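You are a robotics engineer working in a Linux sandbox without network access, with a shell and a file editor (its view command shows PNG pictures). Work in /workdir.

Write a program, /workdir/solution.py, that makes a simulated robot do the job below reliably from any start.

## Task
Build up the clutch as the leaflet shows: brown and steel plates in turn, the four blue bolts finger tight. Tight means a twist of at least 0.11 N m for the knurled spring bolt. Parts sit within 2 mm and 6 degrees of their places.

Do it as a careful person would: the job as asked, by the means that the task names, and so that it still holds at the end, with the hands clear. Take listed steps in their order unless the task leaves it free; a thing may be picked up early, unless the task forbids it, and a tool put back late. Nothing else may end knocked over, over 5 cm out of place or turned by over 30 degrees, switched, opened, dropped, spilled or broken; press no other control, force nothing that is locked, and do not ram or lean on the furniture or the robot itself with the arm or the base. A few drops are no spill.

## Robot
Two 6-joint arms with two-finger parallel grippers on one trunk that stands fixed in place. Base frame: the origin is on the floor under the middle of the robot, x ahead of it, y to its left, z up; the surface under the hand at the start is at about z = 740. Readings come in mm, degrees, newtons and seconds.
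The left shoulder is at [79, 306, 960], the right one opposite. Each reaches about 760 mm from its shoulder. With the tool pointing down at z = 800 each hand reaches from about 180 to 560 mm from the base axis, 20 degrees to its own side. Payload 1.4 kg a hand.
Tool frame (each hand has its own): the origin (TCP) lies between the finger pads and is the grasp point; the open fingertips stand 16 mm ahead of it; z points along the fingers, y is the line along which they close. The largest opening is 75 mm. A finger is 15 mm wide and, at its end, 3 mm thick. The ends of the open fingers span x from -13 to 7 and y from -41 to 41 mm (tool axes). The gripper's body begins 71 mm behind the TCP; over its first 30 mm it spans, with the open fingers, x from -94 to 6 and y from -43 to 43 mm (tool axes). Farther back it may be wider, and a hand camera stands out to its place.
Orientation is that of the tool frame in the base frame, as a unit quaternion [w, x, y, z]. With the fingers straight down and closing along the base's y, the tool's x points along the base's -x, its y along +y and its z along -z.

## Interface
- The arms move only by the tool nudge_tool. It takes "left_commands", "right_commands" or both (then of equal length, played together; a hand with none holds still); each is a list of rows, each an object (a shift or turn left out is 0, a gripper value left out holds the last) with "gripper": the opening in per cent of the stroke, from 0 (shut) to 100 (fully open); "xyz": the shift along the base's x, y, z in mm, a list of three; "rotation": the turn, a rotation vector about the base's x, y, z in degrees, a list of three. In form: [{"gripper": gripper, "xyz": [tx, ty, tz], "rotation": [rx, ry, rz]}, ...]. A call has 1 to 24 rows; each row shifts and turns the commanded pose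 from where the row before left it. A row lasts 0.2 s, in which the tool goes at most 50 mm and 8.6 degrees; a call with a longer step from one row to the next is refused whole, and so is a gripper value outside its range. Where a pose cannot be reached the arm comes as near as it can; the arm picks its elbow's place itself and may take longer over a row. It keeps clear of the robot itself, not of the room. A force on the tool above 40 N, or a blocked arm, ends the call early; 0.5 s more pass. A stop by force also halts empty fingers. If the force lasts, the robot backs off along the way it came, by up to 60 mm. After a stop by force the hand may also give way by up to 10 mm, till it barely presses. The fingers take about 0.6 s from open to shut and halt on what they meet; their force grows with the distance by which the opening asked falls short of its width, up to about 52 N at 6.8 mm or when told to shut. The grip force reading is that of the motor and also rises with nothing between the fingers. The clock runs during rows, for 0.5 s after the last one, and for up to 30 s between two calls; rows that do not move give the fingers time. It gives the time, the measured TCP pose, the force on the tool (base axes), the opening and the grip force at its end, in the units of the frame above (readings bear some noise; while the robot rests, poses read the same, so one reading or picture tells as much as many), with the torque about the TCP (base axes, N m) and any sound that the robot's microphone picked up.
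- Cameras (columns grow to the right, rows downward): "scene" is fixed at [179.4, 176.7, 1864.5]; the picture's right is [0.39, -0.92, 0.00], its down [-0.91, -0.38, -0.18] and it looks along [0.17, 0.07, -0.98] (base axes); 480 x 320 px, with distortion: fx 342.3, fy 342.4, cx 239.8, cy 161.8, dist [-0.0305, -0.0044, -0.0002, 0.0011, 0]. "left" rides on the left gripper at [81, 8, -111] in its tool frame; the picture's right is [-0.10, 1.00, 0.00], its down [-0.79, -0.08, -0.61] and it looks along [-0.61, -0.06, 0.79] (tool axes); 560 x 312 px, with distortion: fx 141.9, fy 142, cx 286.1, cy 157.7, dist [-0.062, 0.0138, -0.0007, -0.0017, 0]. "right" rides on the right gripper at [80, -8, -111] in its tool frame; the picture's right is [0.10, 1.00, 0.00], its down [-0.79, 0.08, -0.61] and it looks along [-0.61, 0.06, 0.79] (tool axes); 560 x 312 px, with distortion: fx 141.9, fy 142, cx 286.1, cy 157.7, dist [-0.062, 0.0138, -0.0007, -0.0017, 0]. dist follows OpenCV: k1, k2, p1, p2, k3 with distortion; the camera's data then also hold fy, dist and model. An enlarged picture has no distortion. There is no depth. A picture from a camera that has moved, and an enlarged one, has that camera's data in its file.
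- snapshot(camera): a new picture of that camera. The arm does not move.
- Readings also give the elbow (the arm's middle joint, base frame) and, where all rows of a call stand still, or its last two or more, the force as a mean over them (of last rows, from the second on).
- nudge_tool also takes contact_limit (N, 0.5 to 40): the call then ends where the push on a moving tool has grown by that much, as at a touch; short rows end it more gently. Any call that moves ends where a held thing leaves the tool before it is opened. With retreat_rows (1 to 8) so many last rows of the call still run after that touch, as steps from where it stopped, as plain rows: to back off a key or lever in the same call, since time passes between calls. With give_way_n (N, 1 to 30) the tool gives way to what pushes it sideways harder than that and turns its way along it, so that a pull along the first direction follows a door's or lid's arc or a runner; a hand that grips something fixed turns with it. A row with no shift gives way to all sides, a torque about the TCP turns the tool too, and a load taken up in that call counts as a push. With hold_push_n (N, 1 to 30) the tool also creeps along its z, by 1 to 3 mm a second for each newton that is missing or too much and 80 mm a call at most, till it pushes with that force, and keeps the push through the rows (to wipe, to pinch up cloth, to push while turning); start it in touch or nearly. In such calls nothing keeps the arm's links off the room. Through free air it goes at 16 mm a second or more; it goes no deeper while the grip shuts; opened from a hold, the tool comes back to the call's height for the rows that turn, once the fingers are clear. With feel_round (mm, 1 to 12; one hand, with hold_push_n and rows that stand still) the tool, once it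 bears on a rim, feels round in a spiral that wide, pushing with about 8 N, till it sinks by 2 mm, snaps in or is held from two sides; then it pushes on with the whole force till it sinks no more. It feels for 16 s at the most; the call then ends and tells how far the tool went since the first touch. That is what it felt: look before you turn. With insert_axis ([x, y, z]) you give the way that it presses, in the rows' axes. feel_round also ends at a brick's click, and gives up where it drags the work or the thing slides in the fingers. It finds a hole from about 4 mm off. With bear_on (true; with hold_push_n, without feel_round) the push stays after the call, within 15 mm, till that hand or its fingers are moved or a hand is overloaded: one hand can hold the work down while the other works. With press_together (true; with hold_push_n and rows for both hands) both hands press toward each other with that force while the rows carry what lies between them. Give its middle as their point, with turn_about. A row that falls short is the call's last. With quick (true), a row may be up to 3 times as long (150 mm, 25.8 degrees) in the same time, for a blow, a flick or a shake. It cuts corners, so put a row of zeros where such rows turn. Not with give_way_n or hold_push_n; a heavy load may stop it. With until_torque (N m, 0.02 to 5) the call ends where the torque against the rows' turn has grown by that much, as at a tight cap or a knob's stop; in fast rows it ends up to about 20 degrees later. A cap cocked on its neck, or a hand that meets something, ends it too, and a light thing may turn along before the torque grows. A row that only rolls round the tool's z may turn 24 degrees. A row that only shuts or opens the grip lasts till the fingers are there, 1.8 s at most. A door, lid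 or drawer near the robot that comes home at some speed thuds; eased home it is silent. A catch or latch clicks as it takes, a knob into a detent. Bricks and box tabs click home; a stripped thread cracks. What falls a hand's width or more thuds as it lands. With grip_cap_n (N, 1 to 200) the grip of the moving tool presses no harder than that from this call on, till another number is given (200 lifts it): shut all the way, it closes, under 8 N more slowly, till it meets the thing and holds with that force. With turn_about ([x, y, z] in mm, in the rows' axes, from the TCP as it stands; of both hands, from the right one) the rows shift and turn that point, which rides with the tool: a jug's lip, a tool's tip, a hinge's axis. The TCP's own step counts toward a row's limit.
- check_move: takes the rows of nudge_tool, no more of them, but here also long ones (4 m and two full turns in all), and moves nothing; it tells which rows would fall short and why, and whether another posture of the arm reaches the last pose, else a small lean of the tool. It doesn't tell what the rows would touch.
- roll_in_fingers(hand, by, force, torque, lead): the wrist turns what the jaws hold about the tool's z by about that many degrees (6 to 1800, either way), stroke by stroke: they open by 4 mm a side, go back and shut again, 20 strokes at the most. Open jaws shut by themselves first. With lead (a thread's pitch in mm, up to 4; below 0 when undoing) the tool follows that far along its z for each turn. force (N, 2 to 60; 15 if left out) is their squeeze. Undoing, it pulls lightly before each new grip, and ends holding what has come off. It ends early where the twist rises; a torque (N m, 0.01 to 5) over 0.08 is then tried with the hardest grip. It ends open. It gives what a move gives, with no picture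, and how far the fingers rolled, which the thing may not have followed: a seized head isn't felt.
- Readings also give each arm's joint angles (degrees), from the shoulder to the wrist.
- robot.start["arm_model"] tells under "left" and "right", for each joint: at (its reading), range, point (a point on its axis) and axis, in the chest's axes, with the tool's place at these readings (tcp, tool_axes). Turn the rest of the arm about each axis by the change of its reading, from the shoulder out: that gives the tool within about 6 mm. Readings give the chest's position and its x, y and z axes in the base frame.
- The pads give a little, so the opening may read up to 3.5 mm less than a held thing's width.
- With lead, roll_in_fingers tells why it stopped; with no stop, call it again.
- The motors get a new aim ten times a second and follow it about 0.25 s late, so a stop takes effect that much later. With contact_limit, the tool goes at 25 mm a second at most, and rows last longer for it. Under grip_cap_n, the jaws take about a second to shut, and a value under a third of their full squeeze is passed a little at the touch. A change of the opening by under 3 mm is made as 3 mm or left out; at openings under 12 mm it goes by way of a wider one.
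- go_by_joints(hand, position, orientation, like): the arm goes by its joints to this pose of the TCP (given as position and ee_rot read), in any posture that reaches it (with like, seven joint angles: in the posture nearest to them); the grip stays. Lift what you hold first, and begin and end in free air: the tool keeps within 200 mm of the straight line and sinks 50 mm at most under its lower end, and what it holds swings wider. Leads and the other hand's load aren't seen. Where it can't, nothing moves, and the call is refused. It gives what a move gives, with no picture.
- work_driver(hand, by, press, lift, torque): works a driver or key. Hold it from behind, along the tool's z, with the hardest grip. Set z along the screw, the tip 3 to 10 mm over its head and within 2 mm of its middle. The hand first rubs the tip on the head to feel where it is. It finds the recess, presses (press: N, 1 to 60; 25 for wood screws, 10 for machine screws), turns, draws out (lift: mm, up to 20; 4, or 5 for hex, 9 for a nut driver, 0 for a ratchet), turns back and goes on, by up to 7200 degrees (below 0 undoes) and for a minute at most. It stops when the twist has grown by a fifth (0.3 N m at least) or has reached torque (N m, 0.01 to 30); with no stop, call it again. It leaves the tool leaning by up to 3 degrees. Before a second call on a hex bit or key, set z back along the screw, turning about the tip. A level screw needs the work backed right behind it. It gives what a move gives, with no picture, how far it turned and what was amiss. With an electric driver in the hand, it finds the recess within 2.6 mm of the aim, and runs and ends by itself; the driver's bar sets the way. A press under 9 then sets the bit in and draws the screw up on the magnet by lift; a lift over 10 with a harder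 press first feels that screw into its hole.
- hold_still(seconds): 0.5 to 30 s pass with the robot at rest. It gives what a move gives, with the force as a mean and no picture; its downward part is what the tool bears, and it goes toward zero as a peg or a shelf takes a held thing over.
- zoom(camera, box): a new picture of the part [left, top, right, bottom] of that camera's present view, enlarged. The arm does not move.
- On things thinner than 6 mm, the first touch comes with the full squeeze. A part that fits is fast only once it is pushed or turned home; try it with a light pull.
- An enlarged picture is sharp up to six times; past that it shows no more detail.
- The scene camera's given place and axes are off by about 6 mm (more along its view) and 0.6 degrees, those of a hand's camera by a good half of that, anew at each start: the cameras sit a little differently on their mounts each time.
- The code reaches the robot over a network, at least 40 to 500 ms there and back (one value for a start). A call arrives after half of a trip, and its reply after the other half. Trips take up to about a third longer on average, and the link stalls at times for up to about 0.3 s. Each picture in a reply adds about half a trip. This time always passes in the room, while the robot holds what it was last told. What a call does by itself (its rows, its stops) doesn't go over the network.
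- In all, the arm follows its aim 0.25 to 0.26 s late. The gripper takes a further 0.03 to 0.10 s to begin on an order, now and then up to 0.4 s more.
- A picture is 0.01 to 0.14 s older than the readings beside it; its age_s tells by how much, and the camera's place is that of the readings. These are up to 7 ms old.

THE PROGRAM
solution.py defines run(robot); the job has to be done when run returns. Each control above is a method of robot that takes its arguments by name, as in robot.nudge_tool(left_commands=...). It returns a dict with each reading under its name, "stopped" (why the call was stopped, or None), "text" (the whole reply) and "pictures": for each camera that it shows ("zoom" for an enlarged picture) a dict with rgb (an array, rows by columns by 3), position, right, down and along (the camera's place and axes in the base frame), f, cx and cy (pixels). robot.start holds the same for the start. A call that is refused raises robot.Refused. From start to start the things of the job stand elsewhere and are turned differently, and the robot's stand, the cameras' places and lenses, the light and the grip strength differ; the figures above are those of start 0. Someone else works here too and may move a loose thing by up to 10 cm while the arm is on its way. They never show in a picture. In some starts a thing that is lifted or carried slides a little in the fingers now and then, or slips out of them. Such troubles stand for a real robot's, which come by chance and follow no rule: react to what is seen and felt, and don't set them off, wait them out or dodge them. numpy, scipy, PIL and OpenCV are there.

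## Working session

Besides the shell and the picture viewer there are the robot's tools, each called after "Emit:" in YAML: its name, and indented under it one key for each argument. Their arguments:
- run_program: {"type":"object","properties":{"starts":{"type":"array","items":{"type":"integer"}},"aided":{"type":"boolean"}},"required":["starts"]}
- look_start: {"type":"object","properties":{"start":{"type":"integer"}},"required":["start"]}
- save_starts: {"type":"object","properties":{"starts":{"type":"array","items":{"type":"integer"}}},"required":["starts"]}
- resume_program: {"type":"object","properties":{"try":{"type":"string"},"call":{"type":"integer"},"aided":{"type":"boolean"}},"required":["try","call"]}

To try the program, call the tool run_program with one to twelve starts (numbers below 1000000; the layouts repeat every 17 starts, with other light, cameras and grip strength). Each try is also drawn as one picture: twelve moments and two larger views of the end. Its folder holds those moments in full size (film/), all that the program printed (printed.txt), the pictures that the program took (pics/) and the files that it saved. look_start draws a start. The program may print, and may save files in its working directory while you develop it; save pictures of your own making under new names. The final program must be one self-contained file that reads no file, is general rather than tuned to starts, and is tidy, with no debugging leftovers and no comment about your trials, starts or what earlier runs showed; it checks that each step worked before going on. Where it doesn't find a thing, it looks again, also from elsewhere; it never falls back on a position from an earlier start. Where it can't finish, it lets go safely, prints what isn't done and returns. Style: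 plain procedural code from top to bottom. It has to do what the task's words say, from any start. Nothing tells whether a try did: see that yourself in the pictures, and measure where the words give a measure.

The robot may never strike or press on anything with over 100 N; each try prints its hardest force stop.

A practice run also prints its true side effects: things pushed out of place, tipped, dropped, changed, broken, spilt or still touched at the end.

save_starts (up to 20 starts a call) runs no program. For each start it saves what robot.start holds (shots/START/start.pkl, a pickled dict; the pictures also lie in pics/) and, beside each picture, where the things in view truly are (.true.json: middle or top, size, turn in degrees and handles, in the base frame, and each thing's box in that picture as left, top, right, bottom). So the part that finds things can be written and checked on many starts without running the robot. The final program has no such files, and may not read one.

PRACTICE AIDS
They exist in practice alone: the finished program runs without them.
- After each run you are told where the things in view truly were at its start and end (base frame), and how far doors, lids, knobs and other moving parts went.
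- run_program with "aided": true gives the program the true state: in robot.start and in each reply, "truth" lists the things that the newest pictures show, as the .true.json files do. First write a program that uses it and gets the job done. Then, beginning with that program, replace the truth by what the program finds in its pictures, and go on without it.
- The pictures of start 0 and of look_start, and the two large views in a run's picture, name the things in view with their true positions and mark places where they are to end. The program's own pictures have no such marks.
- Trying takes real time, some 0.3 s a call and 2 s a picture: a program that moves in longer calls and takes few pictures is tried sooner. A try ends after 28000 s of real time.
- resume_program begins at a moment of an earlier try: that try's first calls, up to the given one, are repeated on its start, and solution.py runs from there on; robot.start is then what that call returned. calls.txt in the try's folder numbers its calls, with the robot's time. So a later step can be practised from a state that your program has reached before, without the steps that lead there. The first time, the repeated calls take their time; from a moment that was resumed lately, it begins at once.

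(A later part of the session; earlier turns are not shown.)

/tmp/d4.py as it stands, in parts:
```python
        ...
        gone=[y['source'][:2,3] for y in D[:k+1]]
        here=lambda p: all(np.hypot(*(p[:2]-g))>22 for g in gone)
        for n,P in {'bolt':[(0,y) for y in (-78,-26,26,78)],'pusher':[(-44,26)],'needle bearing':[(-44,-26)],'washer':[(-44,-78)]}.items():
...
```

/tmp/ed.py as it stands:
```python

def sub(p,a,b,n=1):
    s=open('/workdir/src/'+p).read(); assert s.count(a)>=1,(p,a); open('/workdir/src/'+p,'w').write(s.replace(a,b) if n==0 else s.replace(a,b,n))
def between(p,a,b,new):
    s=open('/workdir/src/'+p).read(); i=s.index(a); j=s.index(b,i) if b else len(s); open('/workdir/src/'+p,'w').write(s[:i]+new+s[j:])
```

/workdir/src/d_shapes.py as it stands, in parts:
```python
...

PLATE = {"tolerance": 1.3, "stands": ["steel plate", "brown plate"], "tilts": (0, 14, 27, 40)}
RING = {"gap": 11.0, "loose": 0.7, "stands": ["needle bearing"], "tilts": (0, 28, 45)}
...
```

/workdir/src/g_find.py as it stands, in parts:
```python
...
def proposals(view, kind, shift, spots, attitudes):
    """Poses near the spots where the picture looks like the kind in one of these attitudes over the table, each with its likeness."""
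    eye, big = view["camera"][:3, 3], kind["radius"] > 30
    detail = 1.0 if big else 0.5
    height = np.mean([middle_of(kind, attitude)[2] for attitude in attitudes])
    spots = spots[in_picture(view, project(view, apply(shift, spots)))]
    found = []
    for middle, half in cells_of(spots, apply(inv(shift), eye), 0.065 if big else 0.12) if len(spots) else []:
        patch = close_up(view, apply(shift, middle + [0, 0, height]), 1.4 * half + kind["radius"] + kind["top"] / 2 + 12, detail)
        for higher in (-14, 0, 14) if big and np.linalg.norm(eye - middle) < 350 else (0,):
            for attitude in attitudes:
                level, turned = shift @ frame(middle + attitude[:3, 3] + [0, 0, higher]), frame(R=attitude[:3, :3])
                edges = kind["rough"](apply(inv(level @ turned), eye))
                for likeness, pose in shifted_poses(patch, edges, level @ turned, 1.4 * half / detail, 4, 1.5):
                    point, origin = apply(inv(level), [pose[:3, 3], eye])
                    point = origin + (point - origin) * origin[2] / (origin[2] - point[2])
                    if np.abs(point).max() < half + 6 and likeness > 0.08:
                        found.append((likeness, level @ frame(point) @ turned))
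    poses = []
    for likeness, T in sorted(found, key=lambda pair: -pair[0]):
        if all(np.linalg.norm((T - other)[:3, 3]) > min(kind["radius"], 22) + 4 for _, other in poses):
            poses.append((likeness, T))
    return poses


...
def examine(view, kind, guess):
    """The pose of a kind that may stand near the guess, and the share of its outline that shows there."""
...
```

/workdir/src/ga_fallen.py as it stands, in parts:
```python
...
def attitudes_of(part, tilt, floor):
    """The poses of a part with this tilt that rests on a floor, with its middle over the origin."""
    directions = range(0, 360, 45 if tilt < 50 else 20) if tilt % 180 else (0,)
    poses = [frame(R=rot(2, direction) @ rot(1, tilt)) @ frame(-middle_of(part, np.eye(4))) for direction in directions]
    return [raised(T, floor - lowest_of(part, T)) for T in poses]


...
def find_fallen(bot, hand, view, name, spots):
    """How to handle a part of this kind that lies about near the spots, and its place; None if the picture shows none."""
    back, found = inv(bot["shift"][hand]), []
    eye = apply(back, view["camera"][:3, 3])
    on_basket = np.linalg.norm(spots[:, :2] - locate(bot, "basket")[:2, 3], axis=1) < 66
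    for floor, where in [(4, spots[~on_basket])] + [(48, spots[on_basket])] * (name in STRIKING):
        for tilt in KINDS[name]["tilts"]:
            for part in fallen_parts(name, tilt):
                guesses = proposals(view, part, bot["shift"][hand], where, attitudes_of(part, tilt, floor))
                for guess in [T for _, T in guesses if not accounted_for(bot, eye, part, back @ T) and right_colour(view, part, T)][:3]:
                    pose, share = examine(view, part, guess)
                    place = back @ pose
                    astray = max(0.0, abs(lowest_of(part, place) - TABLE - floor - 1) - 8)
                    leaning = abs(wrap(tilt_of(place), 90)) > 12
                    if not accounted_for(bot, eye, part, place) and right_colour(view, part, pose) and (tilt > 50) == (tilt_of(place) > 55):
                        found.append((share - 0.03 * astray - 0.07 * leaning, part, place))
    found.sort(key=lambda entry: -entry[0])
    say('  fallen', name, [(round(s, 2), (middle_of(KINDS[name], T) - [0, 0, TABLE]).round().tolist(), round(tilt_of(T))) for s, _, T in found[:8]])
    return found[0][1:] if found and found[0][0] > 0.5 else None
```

View /tmp/m.png

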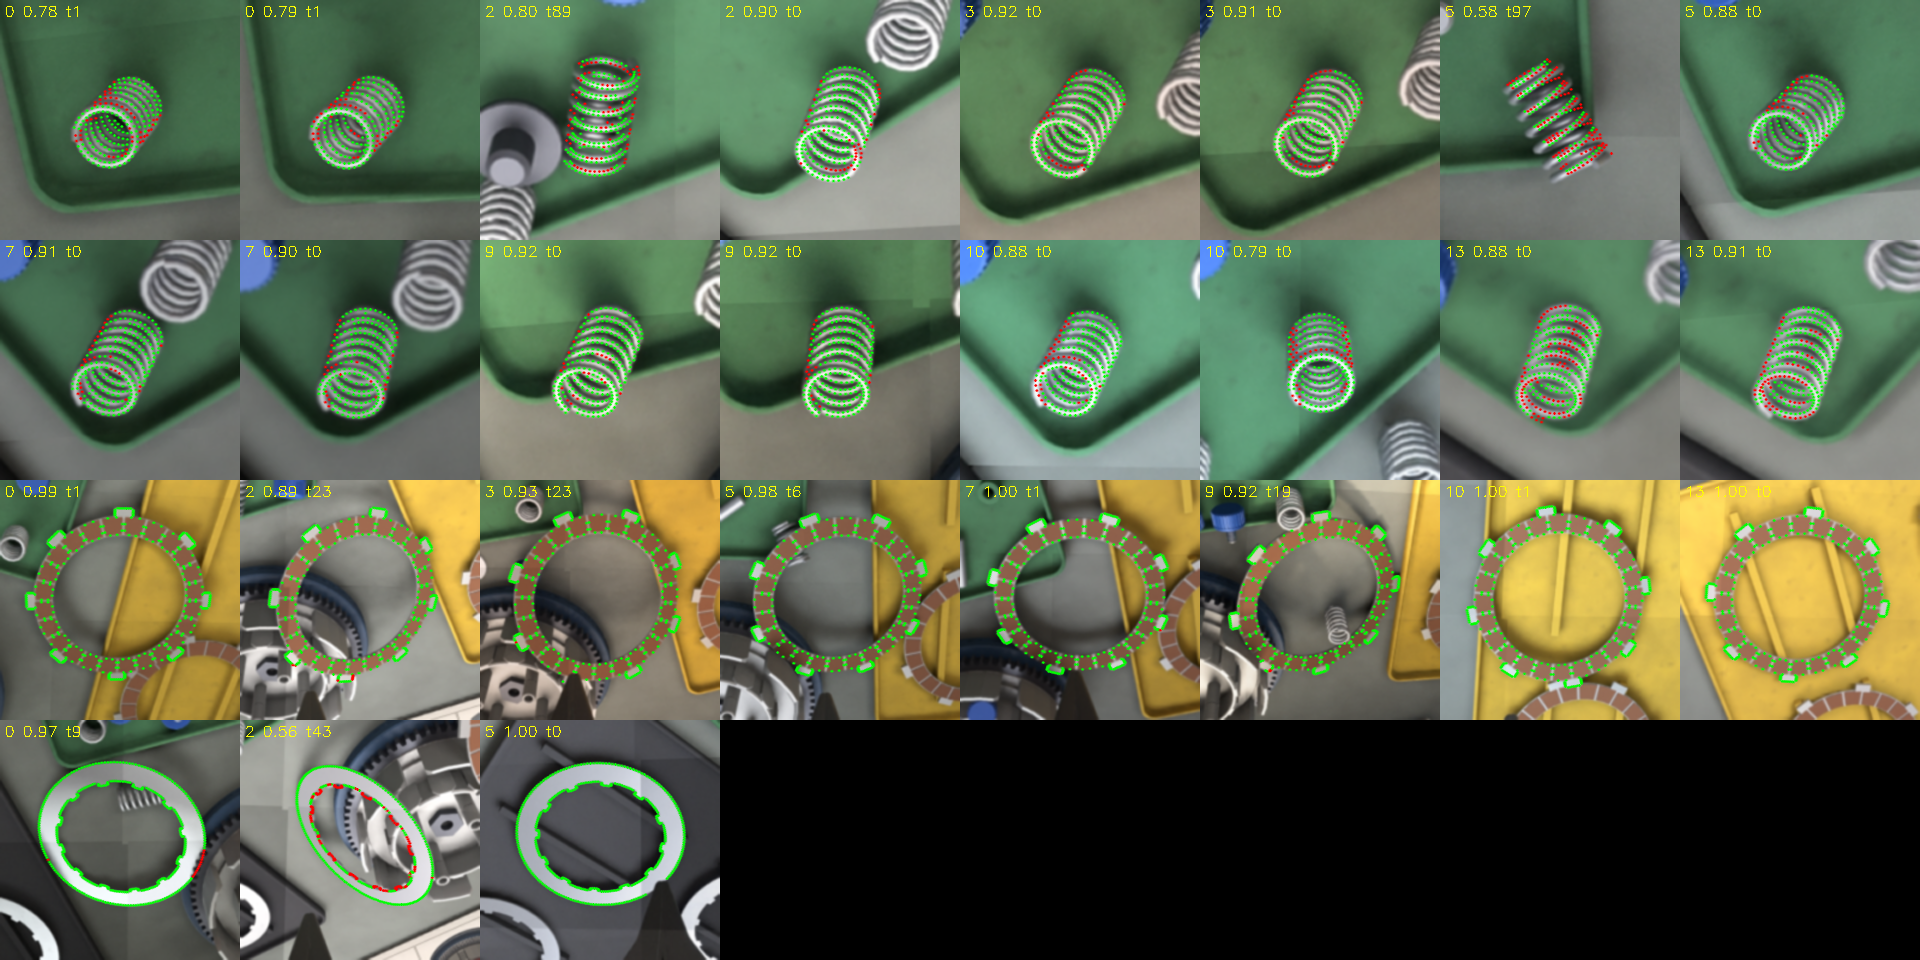

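```bash
cd /workdir; cat > /tmp/e5.py <<'E'
exec(open('/tmp/ed.py').read())
sub('ga_fallen.py','45 if tilt < 50 else 20)','45 if tilt < 20 else 20)')
sub('d_shapes.py','"tilts": (0, 14, 27, 40)','"tilts": (0, 13, 25, 35, 44)')
sub('g_find.py','detail = 1.0 if big else 0.5','detail = 0.5 if not big else 1.5 if kind["fallen"] else 1.0')
sub('g_find.py','if big and np.linalg.norm(eye - middle) < 350 else','if big and len(attitudes) == 1 and np.linalg.norm(eye - middle) < 350 else')
sub('ga_fallen.py','''                    pose, share = examine(view, part, guess)
''','''                    pose, share = examine(view, part, guess)
                    if 0.2 < share < 0.8:
                        pose, share = max((pose, share), examine(view, part, pose), key=lambda fit: fit[1])
''')
E
python3 /tmp/e5.py; sed -i 's/np.hypot(\*(p\[:2\]-g))>22/np.hypot(*(p[:2]-g))>(22 if p[2]!=752 else 40)/' /tmp/d4.py; python3 /tmp/d4.py "spring" /tmp/m1.png > /tmp/o1.txt 2>&1 & python3 /tmp/d4.py "steel plate" /tmp/m2.png; wait; grep "T9\|T7\|T14" /tmp/o1.txt
```

```text
0 steel  30s 0.97[T10 z+0]t9 0.97[T10 z+0]t9 0.96[T10 z+0]t9 0.20(442,296,10)t5
2 steel  31s 0.85[T44 z+0]t44 0.84[T44 z+0]t44 0.23(578,53,58)t9 0.20(659,133,70)t25
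3 steel  24s 1.00[T0 z+0]t0 1.00[T0 z+0]t0 1.00[T0 z+0]t0 0.16[T0 z+23]t30
5 steel  23s 1.00[T0 z+0]t0 1.00[T0 z+0]t0 1.00[T0 z+0]t0 0.27[T0 z+26]t45
7 steel  30s 0.90[T34 z-1]t34 0.89[T34 z-1]t34 0.23(512,120,55)t10 0.22(501,88,62)t10
9 steel  20s 1.00[T0 z+0]t0 1.00[T0 z+0]t0 0.15[T0 z+19]t26 0.14[T0 z+14]t24
10 steel  26s 0.24(501,95,61)t10 0.22(480,96,37)t1 0.19(642,57,46)t44 0.17(438,89,54)t46
0 spring 8s 0.79(348,212,22)t2 0.53[T90 z+5]t86 0.52[T90 z+3]t94 0.31(338,305,24)t4
0 spring 9s 0.80(349,212,22)t1 0.72[T0 z+2]t2 0.64[T90 z+2]t89 0.64[T90 z+2]t92
2 spring 9s 0.81[T90 z+5]t90 0.77[T90 z+5]t91 0.47(379,272,15)t8 0.33(551,148,61)t9
2 spring 9s 0.90(447,-9,21)t1 0.66[T93 z+0]t87 0.57(448,-11,20)t105 0.44[T93 z+0]t91
5 spring 9s 0.58[T73 z+4]t98 0.37[T73 z-4]t82 0.30(477,211,52)t87 0.28[T73 z+12]t91
5 spring 10s 0.88(337,135,20)t1 0.54[T90 z+1]t90 0.52[T90 z+3]t91 0.32(471,196,66)t93
7 spring 9s 0.91(403,36,21)t0 0.40(403,36,33)t3 0.30(409,26,1)t93 0.28[T140 z+15]t93
13 spring 8s 0.91(399,-68,21)t0 0.78[T0 z+1]t1 0.35[T0 z+0]t3 0.24[T140 z+11]t3
```

```bash
cd /workdir; ls; wc -l src/*; cat build.sh; cat src/a_geom* src/b_edges*
```

```text
build.sh
explore_lib.py
old
pics
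runs
shots
solution.py
src
start0
tools
   59 src/a_geom.py
  248 src/b_edges.py
   42 src/c_arm.py
  259 src/d_shapes.py
  160 src/e_motion.py
   90 src/f_look.py
  195 src/g_find.py
   76 src/ga_fallen.py
  351 src/h_handle.py
   92 src/ha_seat.py
  135 src/i_bolts.py
   79 src/j_main.py
   59 src/z_dev.py
 1845 total
#!/bin/bash
# usage: build.sh extra files...  (concatenates $(ls src/[a-y]*_*.py | LC_ALL=C sort), dev hooks and the given files into solution.py)
cd /workdir; cat $(ls src/[a-y]*_*.py | LC_ALL=C sort) src/z_dev.py "$@" > solution.py; python3 -c "import ast;ast.parse(open('solution.py').read())"
import numpy as np
import cv2
from scipy.spatial.transform import Rotation


# ---------------------------------------------------------------- geometry

def rot(axis, degrees):
    """Rotation matrix about the x, y or z axis (0, 1, 2)."""
    c, s = np.cos(np.radians(degrees)), np.sin(np.radians(degrees))
    i, j = (axis + 1) % 3, (axis + 2) % 3
    R = np.eye(3)
    R[i, i], R[i, j], R[j, i], R[j, j] = c, -s, s, c
    return R


def frame(position=(0, 0, 0), R=None):
    T = np.eye(4)
    T[:3, 3] = position
    if R is not None:
        T[:3, :3] = R
    return T


def inv(T):
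    return frame(-T[:3, :3].T @ T[:3, 3], T[:3, :3].T)


def apply(T, points):
    return np.asarray(points, float) @ T[:3, :3].T + T[:3, 3]


def exp6(v):
    """Frame of a shift (mm) and a rotation vector (degrees)."""
    return frame(v[:3], cv2.Rodrigues(np.radians(np.asarray(v[3:], float)))[0])


def log6(T):
    return np.r_[T[:3, 3], Rotation.from_matrix(T[:3, :3]).as_rotvec(degrees=True)]


def flat(x, y, z, yaw=0.0):
    return frame((x, y, z), rot(2, yaw))


def yaw_of(T):
    return np.degrees(np.arctan2(T[1, 0] - T[0, 1], T[0, 0] + T[1, 1]))


def tilt_of(T):
    return np.degrees(np.arccos(np.clip(T[2, 2], -1, 1)))


def wrap(angle, period=360.0):
    return (angle + period / 2) % period - period / 2


def polar(radius, degrees, z=0.0):
    return np.array([radius * np.cos(np.radians(degrees)), radius * np.sin(np.radians(degrees)), z])


# ---------------------------------------------------------------- fitting shapes to pictures
# An edge sample is a row: point (3), tangent (3), colour weights (3).  The weighted colour is
# higher on the tangent's left as seen from outside; weights of zero accept any contrast.

LIGHT = np.array([1.0, 1.0, 1.0]) / 3
RED = np.array([1.0, -0.6, -0.4])
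BLUE = np.array([-0.7, -0.3, 1.0])
NOT_GREEN = np.array([0.6, -1.0, 0.4])
BROWN = np.array([1.0, -1.4, 0.3])
GREEN = -NOT_GREEN
WARM = np.array([1.0, -0.2, -0.1])
BRASS = np.array([1.0, -0.8, -0.2])
PALE = np.array([0.0, 0.0, 1.0])
ANY = np.zeros(3)


def arc(radius, z, colour, centre=(0, 0), start=0.0, end=360.0, step=1.5):
    """Samples of a level arc; the colour is higher inside it."""
    count = max(2, int(np.radians(end - start) * radius / step))
    a = np.radians(start + (np.arange(count) + 0.5) / count * (end - start))
    c, s, zero = np.cos(a), np.sin(a), np.zeros(count)
    return np.c_[centre[0] + radius * c, centre[1] + radius * s, zero + z, -s, c, zero, np.tile(colour, (count, 1))]


def line(a, b, colour, step=1.5):
    a, b = np.asarray(a, float), np.asarray(b, float)
    length = np.linalg.norm(b - a)
    count = max(1, int(round(length / step)))
    along = (np.arange(count)[:, None] + 0.5) / count
    return np.c_[a + along * (b - a), np.tile((b - a) / length, (count, 1)), np.tile(colour, (count, 1))]


def repeated(edges, count, first=0.0):
    """The samples, repeated evenly round the z axis."""
    turns = [rot(2, first + 360.0 * i / count).T for i in range(count)]
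    return np.vstack([np.c_[edges[:, :3] @ R, edges[:, 3:6] @ R, edges[:, 6:]] for R in turns])


def bearing_of(eye, centre=(0, 0)):
    return np.degrees(np.arctan2(eye[1] - centre[1], eye[0] - centre[0]))


def flanks(radius, low, high, colour, eye, centre=(0, 0), step=1.0):
    """The two outline edges of an upright cylinder seen from the eye; the colour is higher inside."""
    middle = np.array([centre[0], centre[1], 0.0])
    half = np.degrees(np.arccos(min(1.0, radius / max(1e-6, np.hypot(*(eye[:2] - middle[:2]))))))
    a = bearing_of(eye, centre)
    return np.vstack([line(middle + polar(radius, a + half, low), middle + polar(radius, a + half, high), colour, step),
                      line(middle + polar(radius, a - half, high), middle + polar(radius, a - half, low), colour, step)])


def near_arc(radius, z, colour, eye, centre=(0, 0), half=70.0, step=1.0):
    a = bearing_of(eye, centre)
    return arc(radius, z, colour, centre, a - half, a + half, step)


def far_arc(radius, z, colour, eye, centre=(0, 0), half=90.0, step=1.0):
    a = bearing_of(eye, centre) + 180
    return arc(radius, z, colour, centre, a - half, a + half, step)


def behind_tube(points, eye, outer, low, high, inner=0.0, centre=(0, 0)):
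    """Which points are hidden from the eye by an upright tube or cylinder."""
    ray = eye - points
    start = points[:, :2] - centre
    rise = np.where(np.abs(ray[:, 2]) < 1e-6, 1e-6, ray[:, 2])
    t0, t1 = (low - points[:, 2]) / rise, (high - points[:, 2]) / rise
    first = np.maximum(np.minimum(t0, t1), 1.2 / np.linalg.norm(ray, axis=1))
    last = np.minimum(np.maximum(t0, t1), 1.0)
    nearest = np.clip(-(start * ray[:, :2]).sum(1) / np.maximum((ray[:, :2] ** 2).sum(1), 1e-9), first, last)
    least, at_first, at_last = [np.linalg.norm(start + t[:, None] * ray[:, :2], axis=1) for t in (nearest, first, last)]
    return (first < last) & (least < outer) & (np.maximum(at_first, at_last) > inner)


def behind_solids(points, eye, solids):
    """Which points are hidden from the eye by upright tubes, each (centre, inner, outer, low, high)."""
    covered = np.zeros(len(points), bool)
    for centre, inner, outer, low, high in solids:
        covered |= behind_tube(points, eye, outer + 0.5, low, high, inner - 0.5, centre)
    return covered


# A view is an undistorted picture: its image, focal length, centre, the camera's pose, and a test for covered points.

def softened(rgb):
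    return cv2.GaussianBlur(np.asarray(rgb, np.float32), (0, 0), 0.7)


def project(view, points):
    seen = apply(inv(view["camera"]), points)
    return seen[..., :2] / np.maximum(seen[..., 2:], 1.0) * view["f"] + view["centre"]


def ray_of(view, pixel):
    ray = view["camera"][:3, :3] @ np.r_[(pixel - view["centre"]) / view["f"], 1.0]
    return ray / np.linalg.norm(ray)


def sample(image, pixels):
    shape = pixels.shape[:-1]
    grid = pixels.reshape(shape[0], -1, 2).astype(np.float32)
    return cv2.remap(image, grid, None, cv2.INTER_LINEAR, borderMode=cv2.BORDER_REPLICATE).reshape(*shape, -1)


def in_picture(view, pixels, margin=3):
    height, width = view["image"].shape[:2]
    return (pixels > margin).all(-1) & (pixels[..., 0] < width - 1 - margin) & (pixels[..., 1] < height - 1 - margin)


def close_up(view, point, half, detail):
    """What lies within `half` mm of a point, as a camera turned toward it would show it with `detail` mm to a pixel."""
    toward = apply(inv(view["camera"]), point)
    distance = np.linalg.norm(toward)
    R = Rotation.align_vectors([toward], [[0, 0, 1]])[0].as_matrix()
    size, fine = int(2 * half / detail), int(np.ceil(0.8 * detail * view["f"] / toward[2].clip(0.3 * distance)))
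    lenses = [np.array([[f, 0, u], [0, f, v], [0, 0, 1]]) for f, (u, v) in
              ((view["f"], view["centre"]), (fine * distance / detail, [(size * fine - 1) / 2] * 2))]
    image = cv2.warpPerspective(view["image"], lenses[0] @ R @ np.linalg.inv(lenses[1]), (size * fine,) * 2,
                                flags=cv2.INTER_LINEAR | cv2.WARP_INVERSE_MAP, borderMode=cv2.BORDER_REPLICATE)
    return {"image": softened(cv2.resize(image, (size, size), interpolation=cv2.INTER_AREA)), "f": distance / detail,
            "centre": np.full(2, (size - 1) / 2), "camera": view["camera"] @ frame(R=R), "hidden": view["hidden"], "slopes": {}}


def visible(view, shape, T):
    """The samples of a shape at T that nothing covers.  shape(eye) gives them all, for an eye in the shape's frame."""
    edges = shape(apply(inv(T), view["camera"][:3, 3]))
    return edges[~view["hidden"](apply(T, edges[:, :3]))]


def edges_in_view(view, T, edges):
    """The samples that fall into the picture, with their pixels and normals."""
    points = apply(T, edges[:, :3])
    pixels, depth = project(view, points), apply(inv(view["camera"]), points)[:, 2]
    tangent = project(view, points + 0.1 * edges[:, 3:6] @ T[:3, :3].T) - pixels
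    length = np.linalg.norm(tangent, axis=1)
    keep = in_picture(view, pixels) & (depth > 20) & (length * depth > 0.02 * view["f"])
    tangent = tangent[keep] / length[keep, None]
    return edges[keep], pixels[keep], np.c_[tangent[:, 1], -tangent[:, 0]]


def match_edges(view, pixels, normals, colours, reach):
    """For each sample, the offset along its normal to the best edge within reach, and that edge's strength."""
    steps = np.arange(-np.ceil(reach) - 2, np.ceil(reach) + 3)
    along = np.c_[-normals[:, 1], normals[:, 0]]
    where = pixels[:, None] + steps[None, :, None] * normals[:, None]
    profile = sum(sample(view["image"], where + k * along[:, None]) for k in (-1.2, 0.0, 1.2)) / 3
    slope = (profile[:, 2:] - profile[:, :-2]) / 2
    signed = np.abs(colours).sum(1) > 0
    response = np.where(signed[:, None], (slope * colours[:, None]).sum(2), np.linalg.norm(slope, axis=2) / 1.7)
    before, at, after = response[:, :-2], response[:, 1:-1], response[:, 2:]
    strength = at / (profile[:, 2:-2].mean(2) + 25)
    peak = (at >= before) & (at > after) & (strength > 0.008)
    rating = np.where(peak, np.sqrt(np.maximum(strength, 0)) * np.exp(-0.5 * (steps[2:-2] / (0.75 * reach)) ** 2), 0)
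    rows, best = np.arange(len(pixels)), rating.argmax(1)
    b, m, a = before[rows, best], at[rows, best], after[rows, best]
    offset = steps[2:-2][best] + np.clip(0.5 * (b - a) / np.minimum(b - 2 * m + a, -1e-6), -0.5, 0.5)
    return offset, np.where(rating[rows, best] > 0, strength[rows, best], 0.0)


def fit_edges(view, edges, T, spread, reaches, expected):
    """Moves the pose T till the samples lie on the picture's edges, looking less far (in pixels) in each round.
    It is drawn toward `expected`, with `spread` as its standard deviations or its information matrix.
    Gives the pose and the share of samples that met an edge."""
    prior = np.diag(1.0 / np.asarray(spread, float) ** 2) if np.ndim(spread) == 1 else spread
    for reach in reaches:
        shown, pixels, normals = edges_in_view(view, T, edges)
        if len(shown) < 25:
            return T, 0.0
        offset, strength = match_edges(view, pixels, normals, shown[:, 6:], reach)
        seen = inv(view["camera"]) @ T
        points = apply(seen, shown[:, :3])
        pull = (np.c_[normals, -(normals * points[:, :2]).sum(1) / points[:, 2]] * view["f"] / points[:, 2:]) @ seen[:3, :3]
        rows = np.c_[pull, np.radians(np.cross(shown[:, :3], pull))]
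        drift, step = log6(inv(expected) @ T), np.zeros(6)
        for width in (1.2 * reach, 0.8 * reach, max(1.2, 0.5 * reach)):
            weight = np.minimum(strength / 0.03, 1.0) * np.maximum(0, 1 - ((offset - rows @ step) / width) ** 2) ** 2
            weight /= max(1.0, 0.5 * reach) ** 2
            step = np.linalg.solve(rows.T @ (rows * weight[:, None]) + prior, rows.T @ (weight * offset) - prior @ drift)
        T = T @ exp6(step)
    return T, float(((strength > 0) & (np.abs(offset - rows @ step) < np.maximum(1.0, 0.22 * view["f"] / points[:, 2]))).mean())


def slope_maps(view, colour, blur):
    """Softened and evened gradients of one colour weighting, kept with the view."""
    key = (tuple(colour), blur)
    if key not in view["slopes"]:
        weights = colour if colour.any() else LIGHT
        plain = cv2.GaussianBlur(view["image"] @ weights.astype(np.float32), (0, 0), blur)
        level = cv2.GaussianBlur(view["image"] @ LIGHT.astype(np.float32), (0, 0), 2 * blur) + 25
        gx, gy = [cv2.Sobel(plain, cv2.CV_32F, *d, scale=blur / 8) / level for d in ((1, 0), (0, 1))]
        size = np.hypot(gx, gy) + 0.03
        view["slopes"][key] = (gx / size, gy / size)
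    return view["slopes"][key]


def shifted_poses(view, edges, T, radius, count=2, blur=2.0):
    """Slides the samples over the picture by up to `radius` pixels; gives the best (likeness, pose) pairs."""
    edges, pixels, normals = edges_in_view(view, T, edges)
    if len(edges) < 25:
        return []
    pick = np.linspace(0, len(edges) - 1, min(len(edges), 220)).astype(int)
    step = max(1, int(round(blur)))
    radius = int(radius) // step * step
    likeness = np.zeros((2 * radius // step + 1,) * 2, np.float32)
    padded = {}
    for (u, v), (nx, ny), colour in zip(np.round(pixels[pick]).astype(int), normals[pick].tolist(), map(tuple, edges[pick, 6:])):
        if colour not in padded:
            padded[colour] = [np.pad(g, radius) for g in slope_maps(view, np.array(colour), blur)]
        gx, gy = [g[v:v + 2 * radius + 1:step, u:u + 2 * radius + 1:step] for g in padded[colour]]
        response = gx * nx + gy * ny
        likeness += response * np.abs(response) if any(colour) else 0.6 * response ** 2
    peaks = np.argwhere(likeness >= cv2.dilate(likeness, np.ones((5, 5), np.uint8)))
    middle, eye = apply(T, edges[:, :3].mean(0)), view["camera"][:3, 3]
    poses = []
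    for row, column in peaks[np.argsort(-likeness[tuple(peaks.T)])[:count]]:
        ray = ray_of(view, project(view, middle) + np.array([column, row]) * step - radius)
        poses.append((float(likeness[row, column]) / len(pick), frame(eye + ray * np.linalg.norm(middle - eye) - middle) @ T))
    return poses


def refit(view, shape, guess, spread, expected=None, first=(12, 9, 6, 5)):
    """The shape's pose near the guess, and the share of its outline that was seen there."""
    T, expected = guess, guess if expected is None else expected
    for reaches in (first, (4, 3, 2, 2)):
        T, share = fit_edges(view, visible(view, shape, T), T, spread, reaches, expected)
    return T, share


def search(view, shape, guess, spread, radius, yaws=(0,), enough=1.0, expected=None):
    """Like refit, for a shape that may be up to `radius` mm off the guess and turned by any of the yaws."""
    best, wide = refit(view, shape, guess, spread, expected), radius > 12
    for again in range(1 + wide):
        if best[1] >= enough:
            break
        start = best[0] if again else guess
        sight = start[:3, 3] - view["camera"][:3, 3]
        distance = np.linalg.norm(sight)
        found = []
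        for yaw in yaws:
            for farther in range(-10 - 10 * wide, 11 + 10 * wide, 10) if distance < 400 else (0,):
                T = frame(sight / distance * farther) @ start @ flat(0, 0, 0, yaw)
                found += shifted_poses(view, visible(view, shape, T), T, min(150, radius * view["f"] / distance))
        for _, T in sorted(found, key=lambda pair: -pair[0])[:4]:
            if best[1] < enough:
                best = max(best, refit(view, shape, T, spread, expected, (9, 6, 5) if wide else (6, 5)), key=lambda fit: fit[1])
    return best
```

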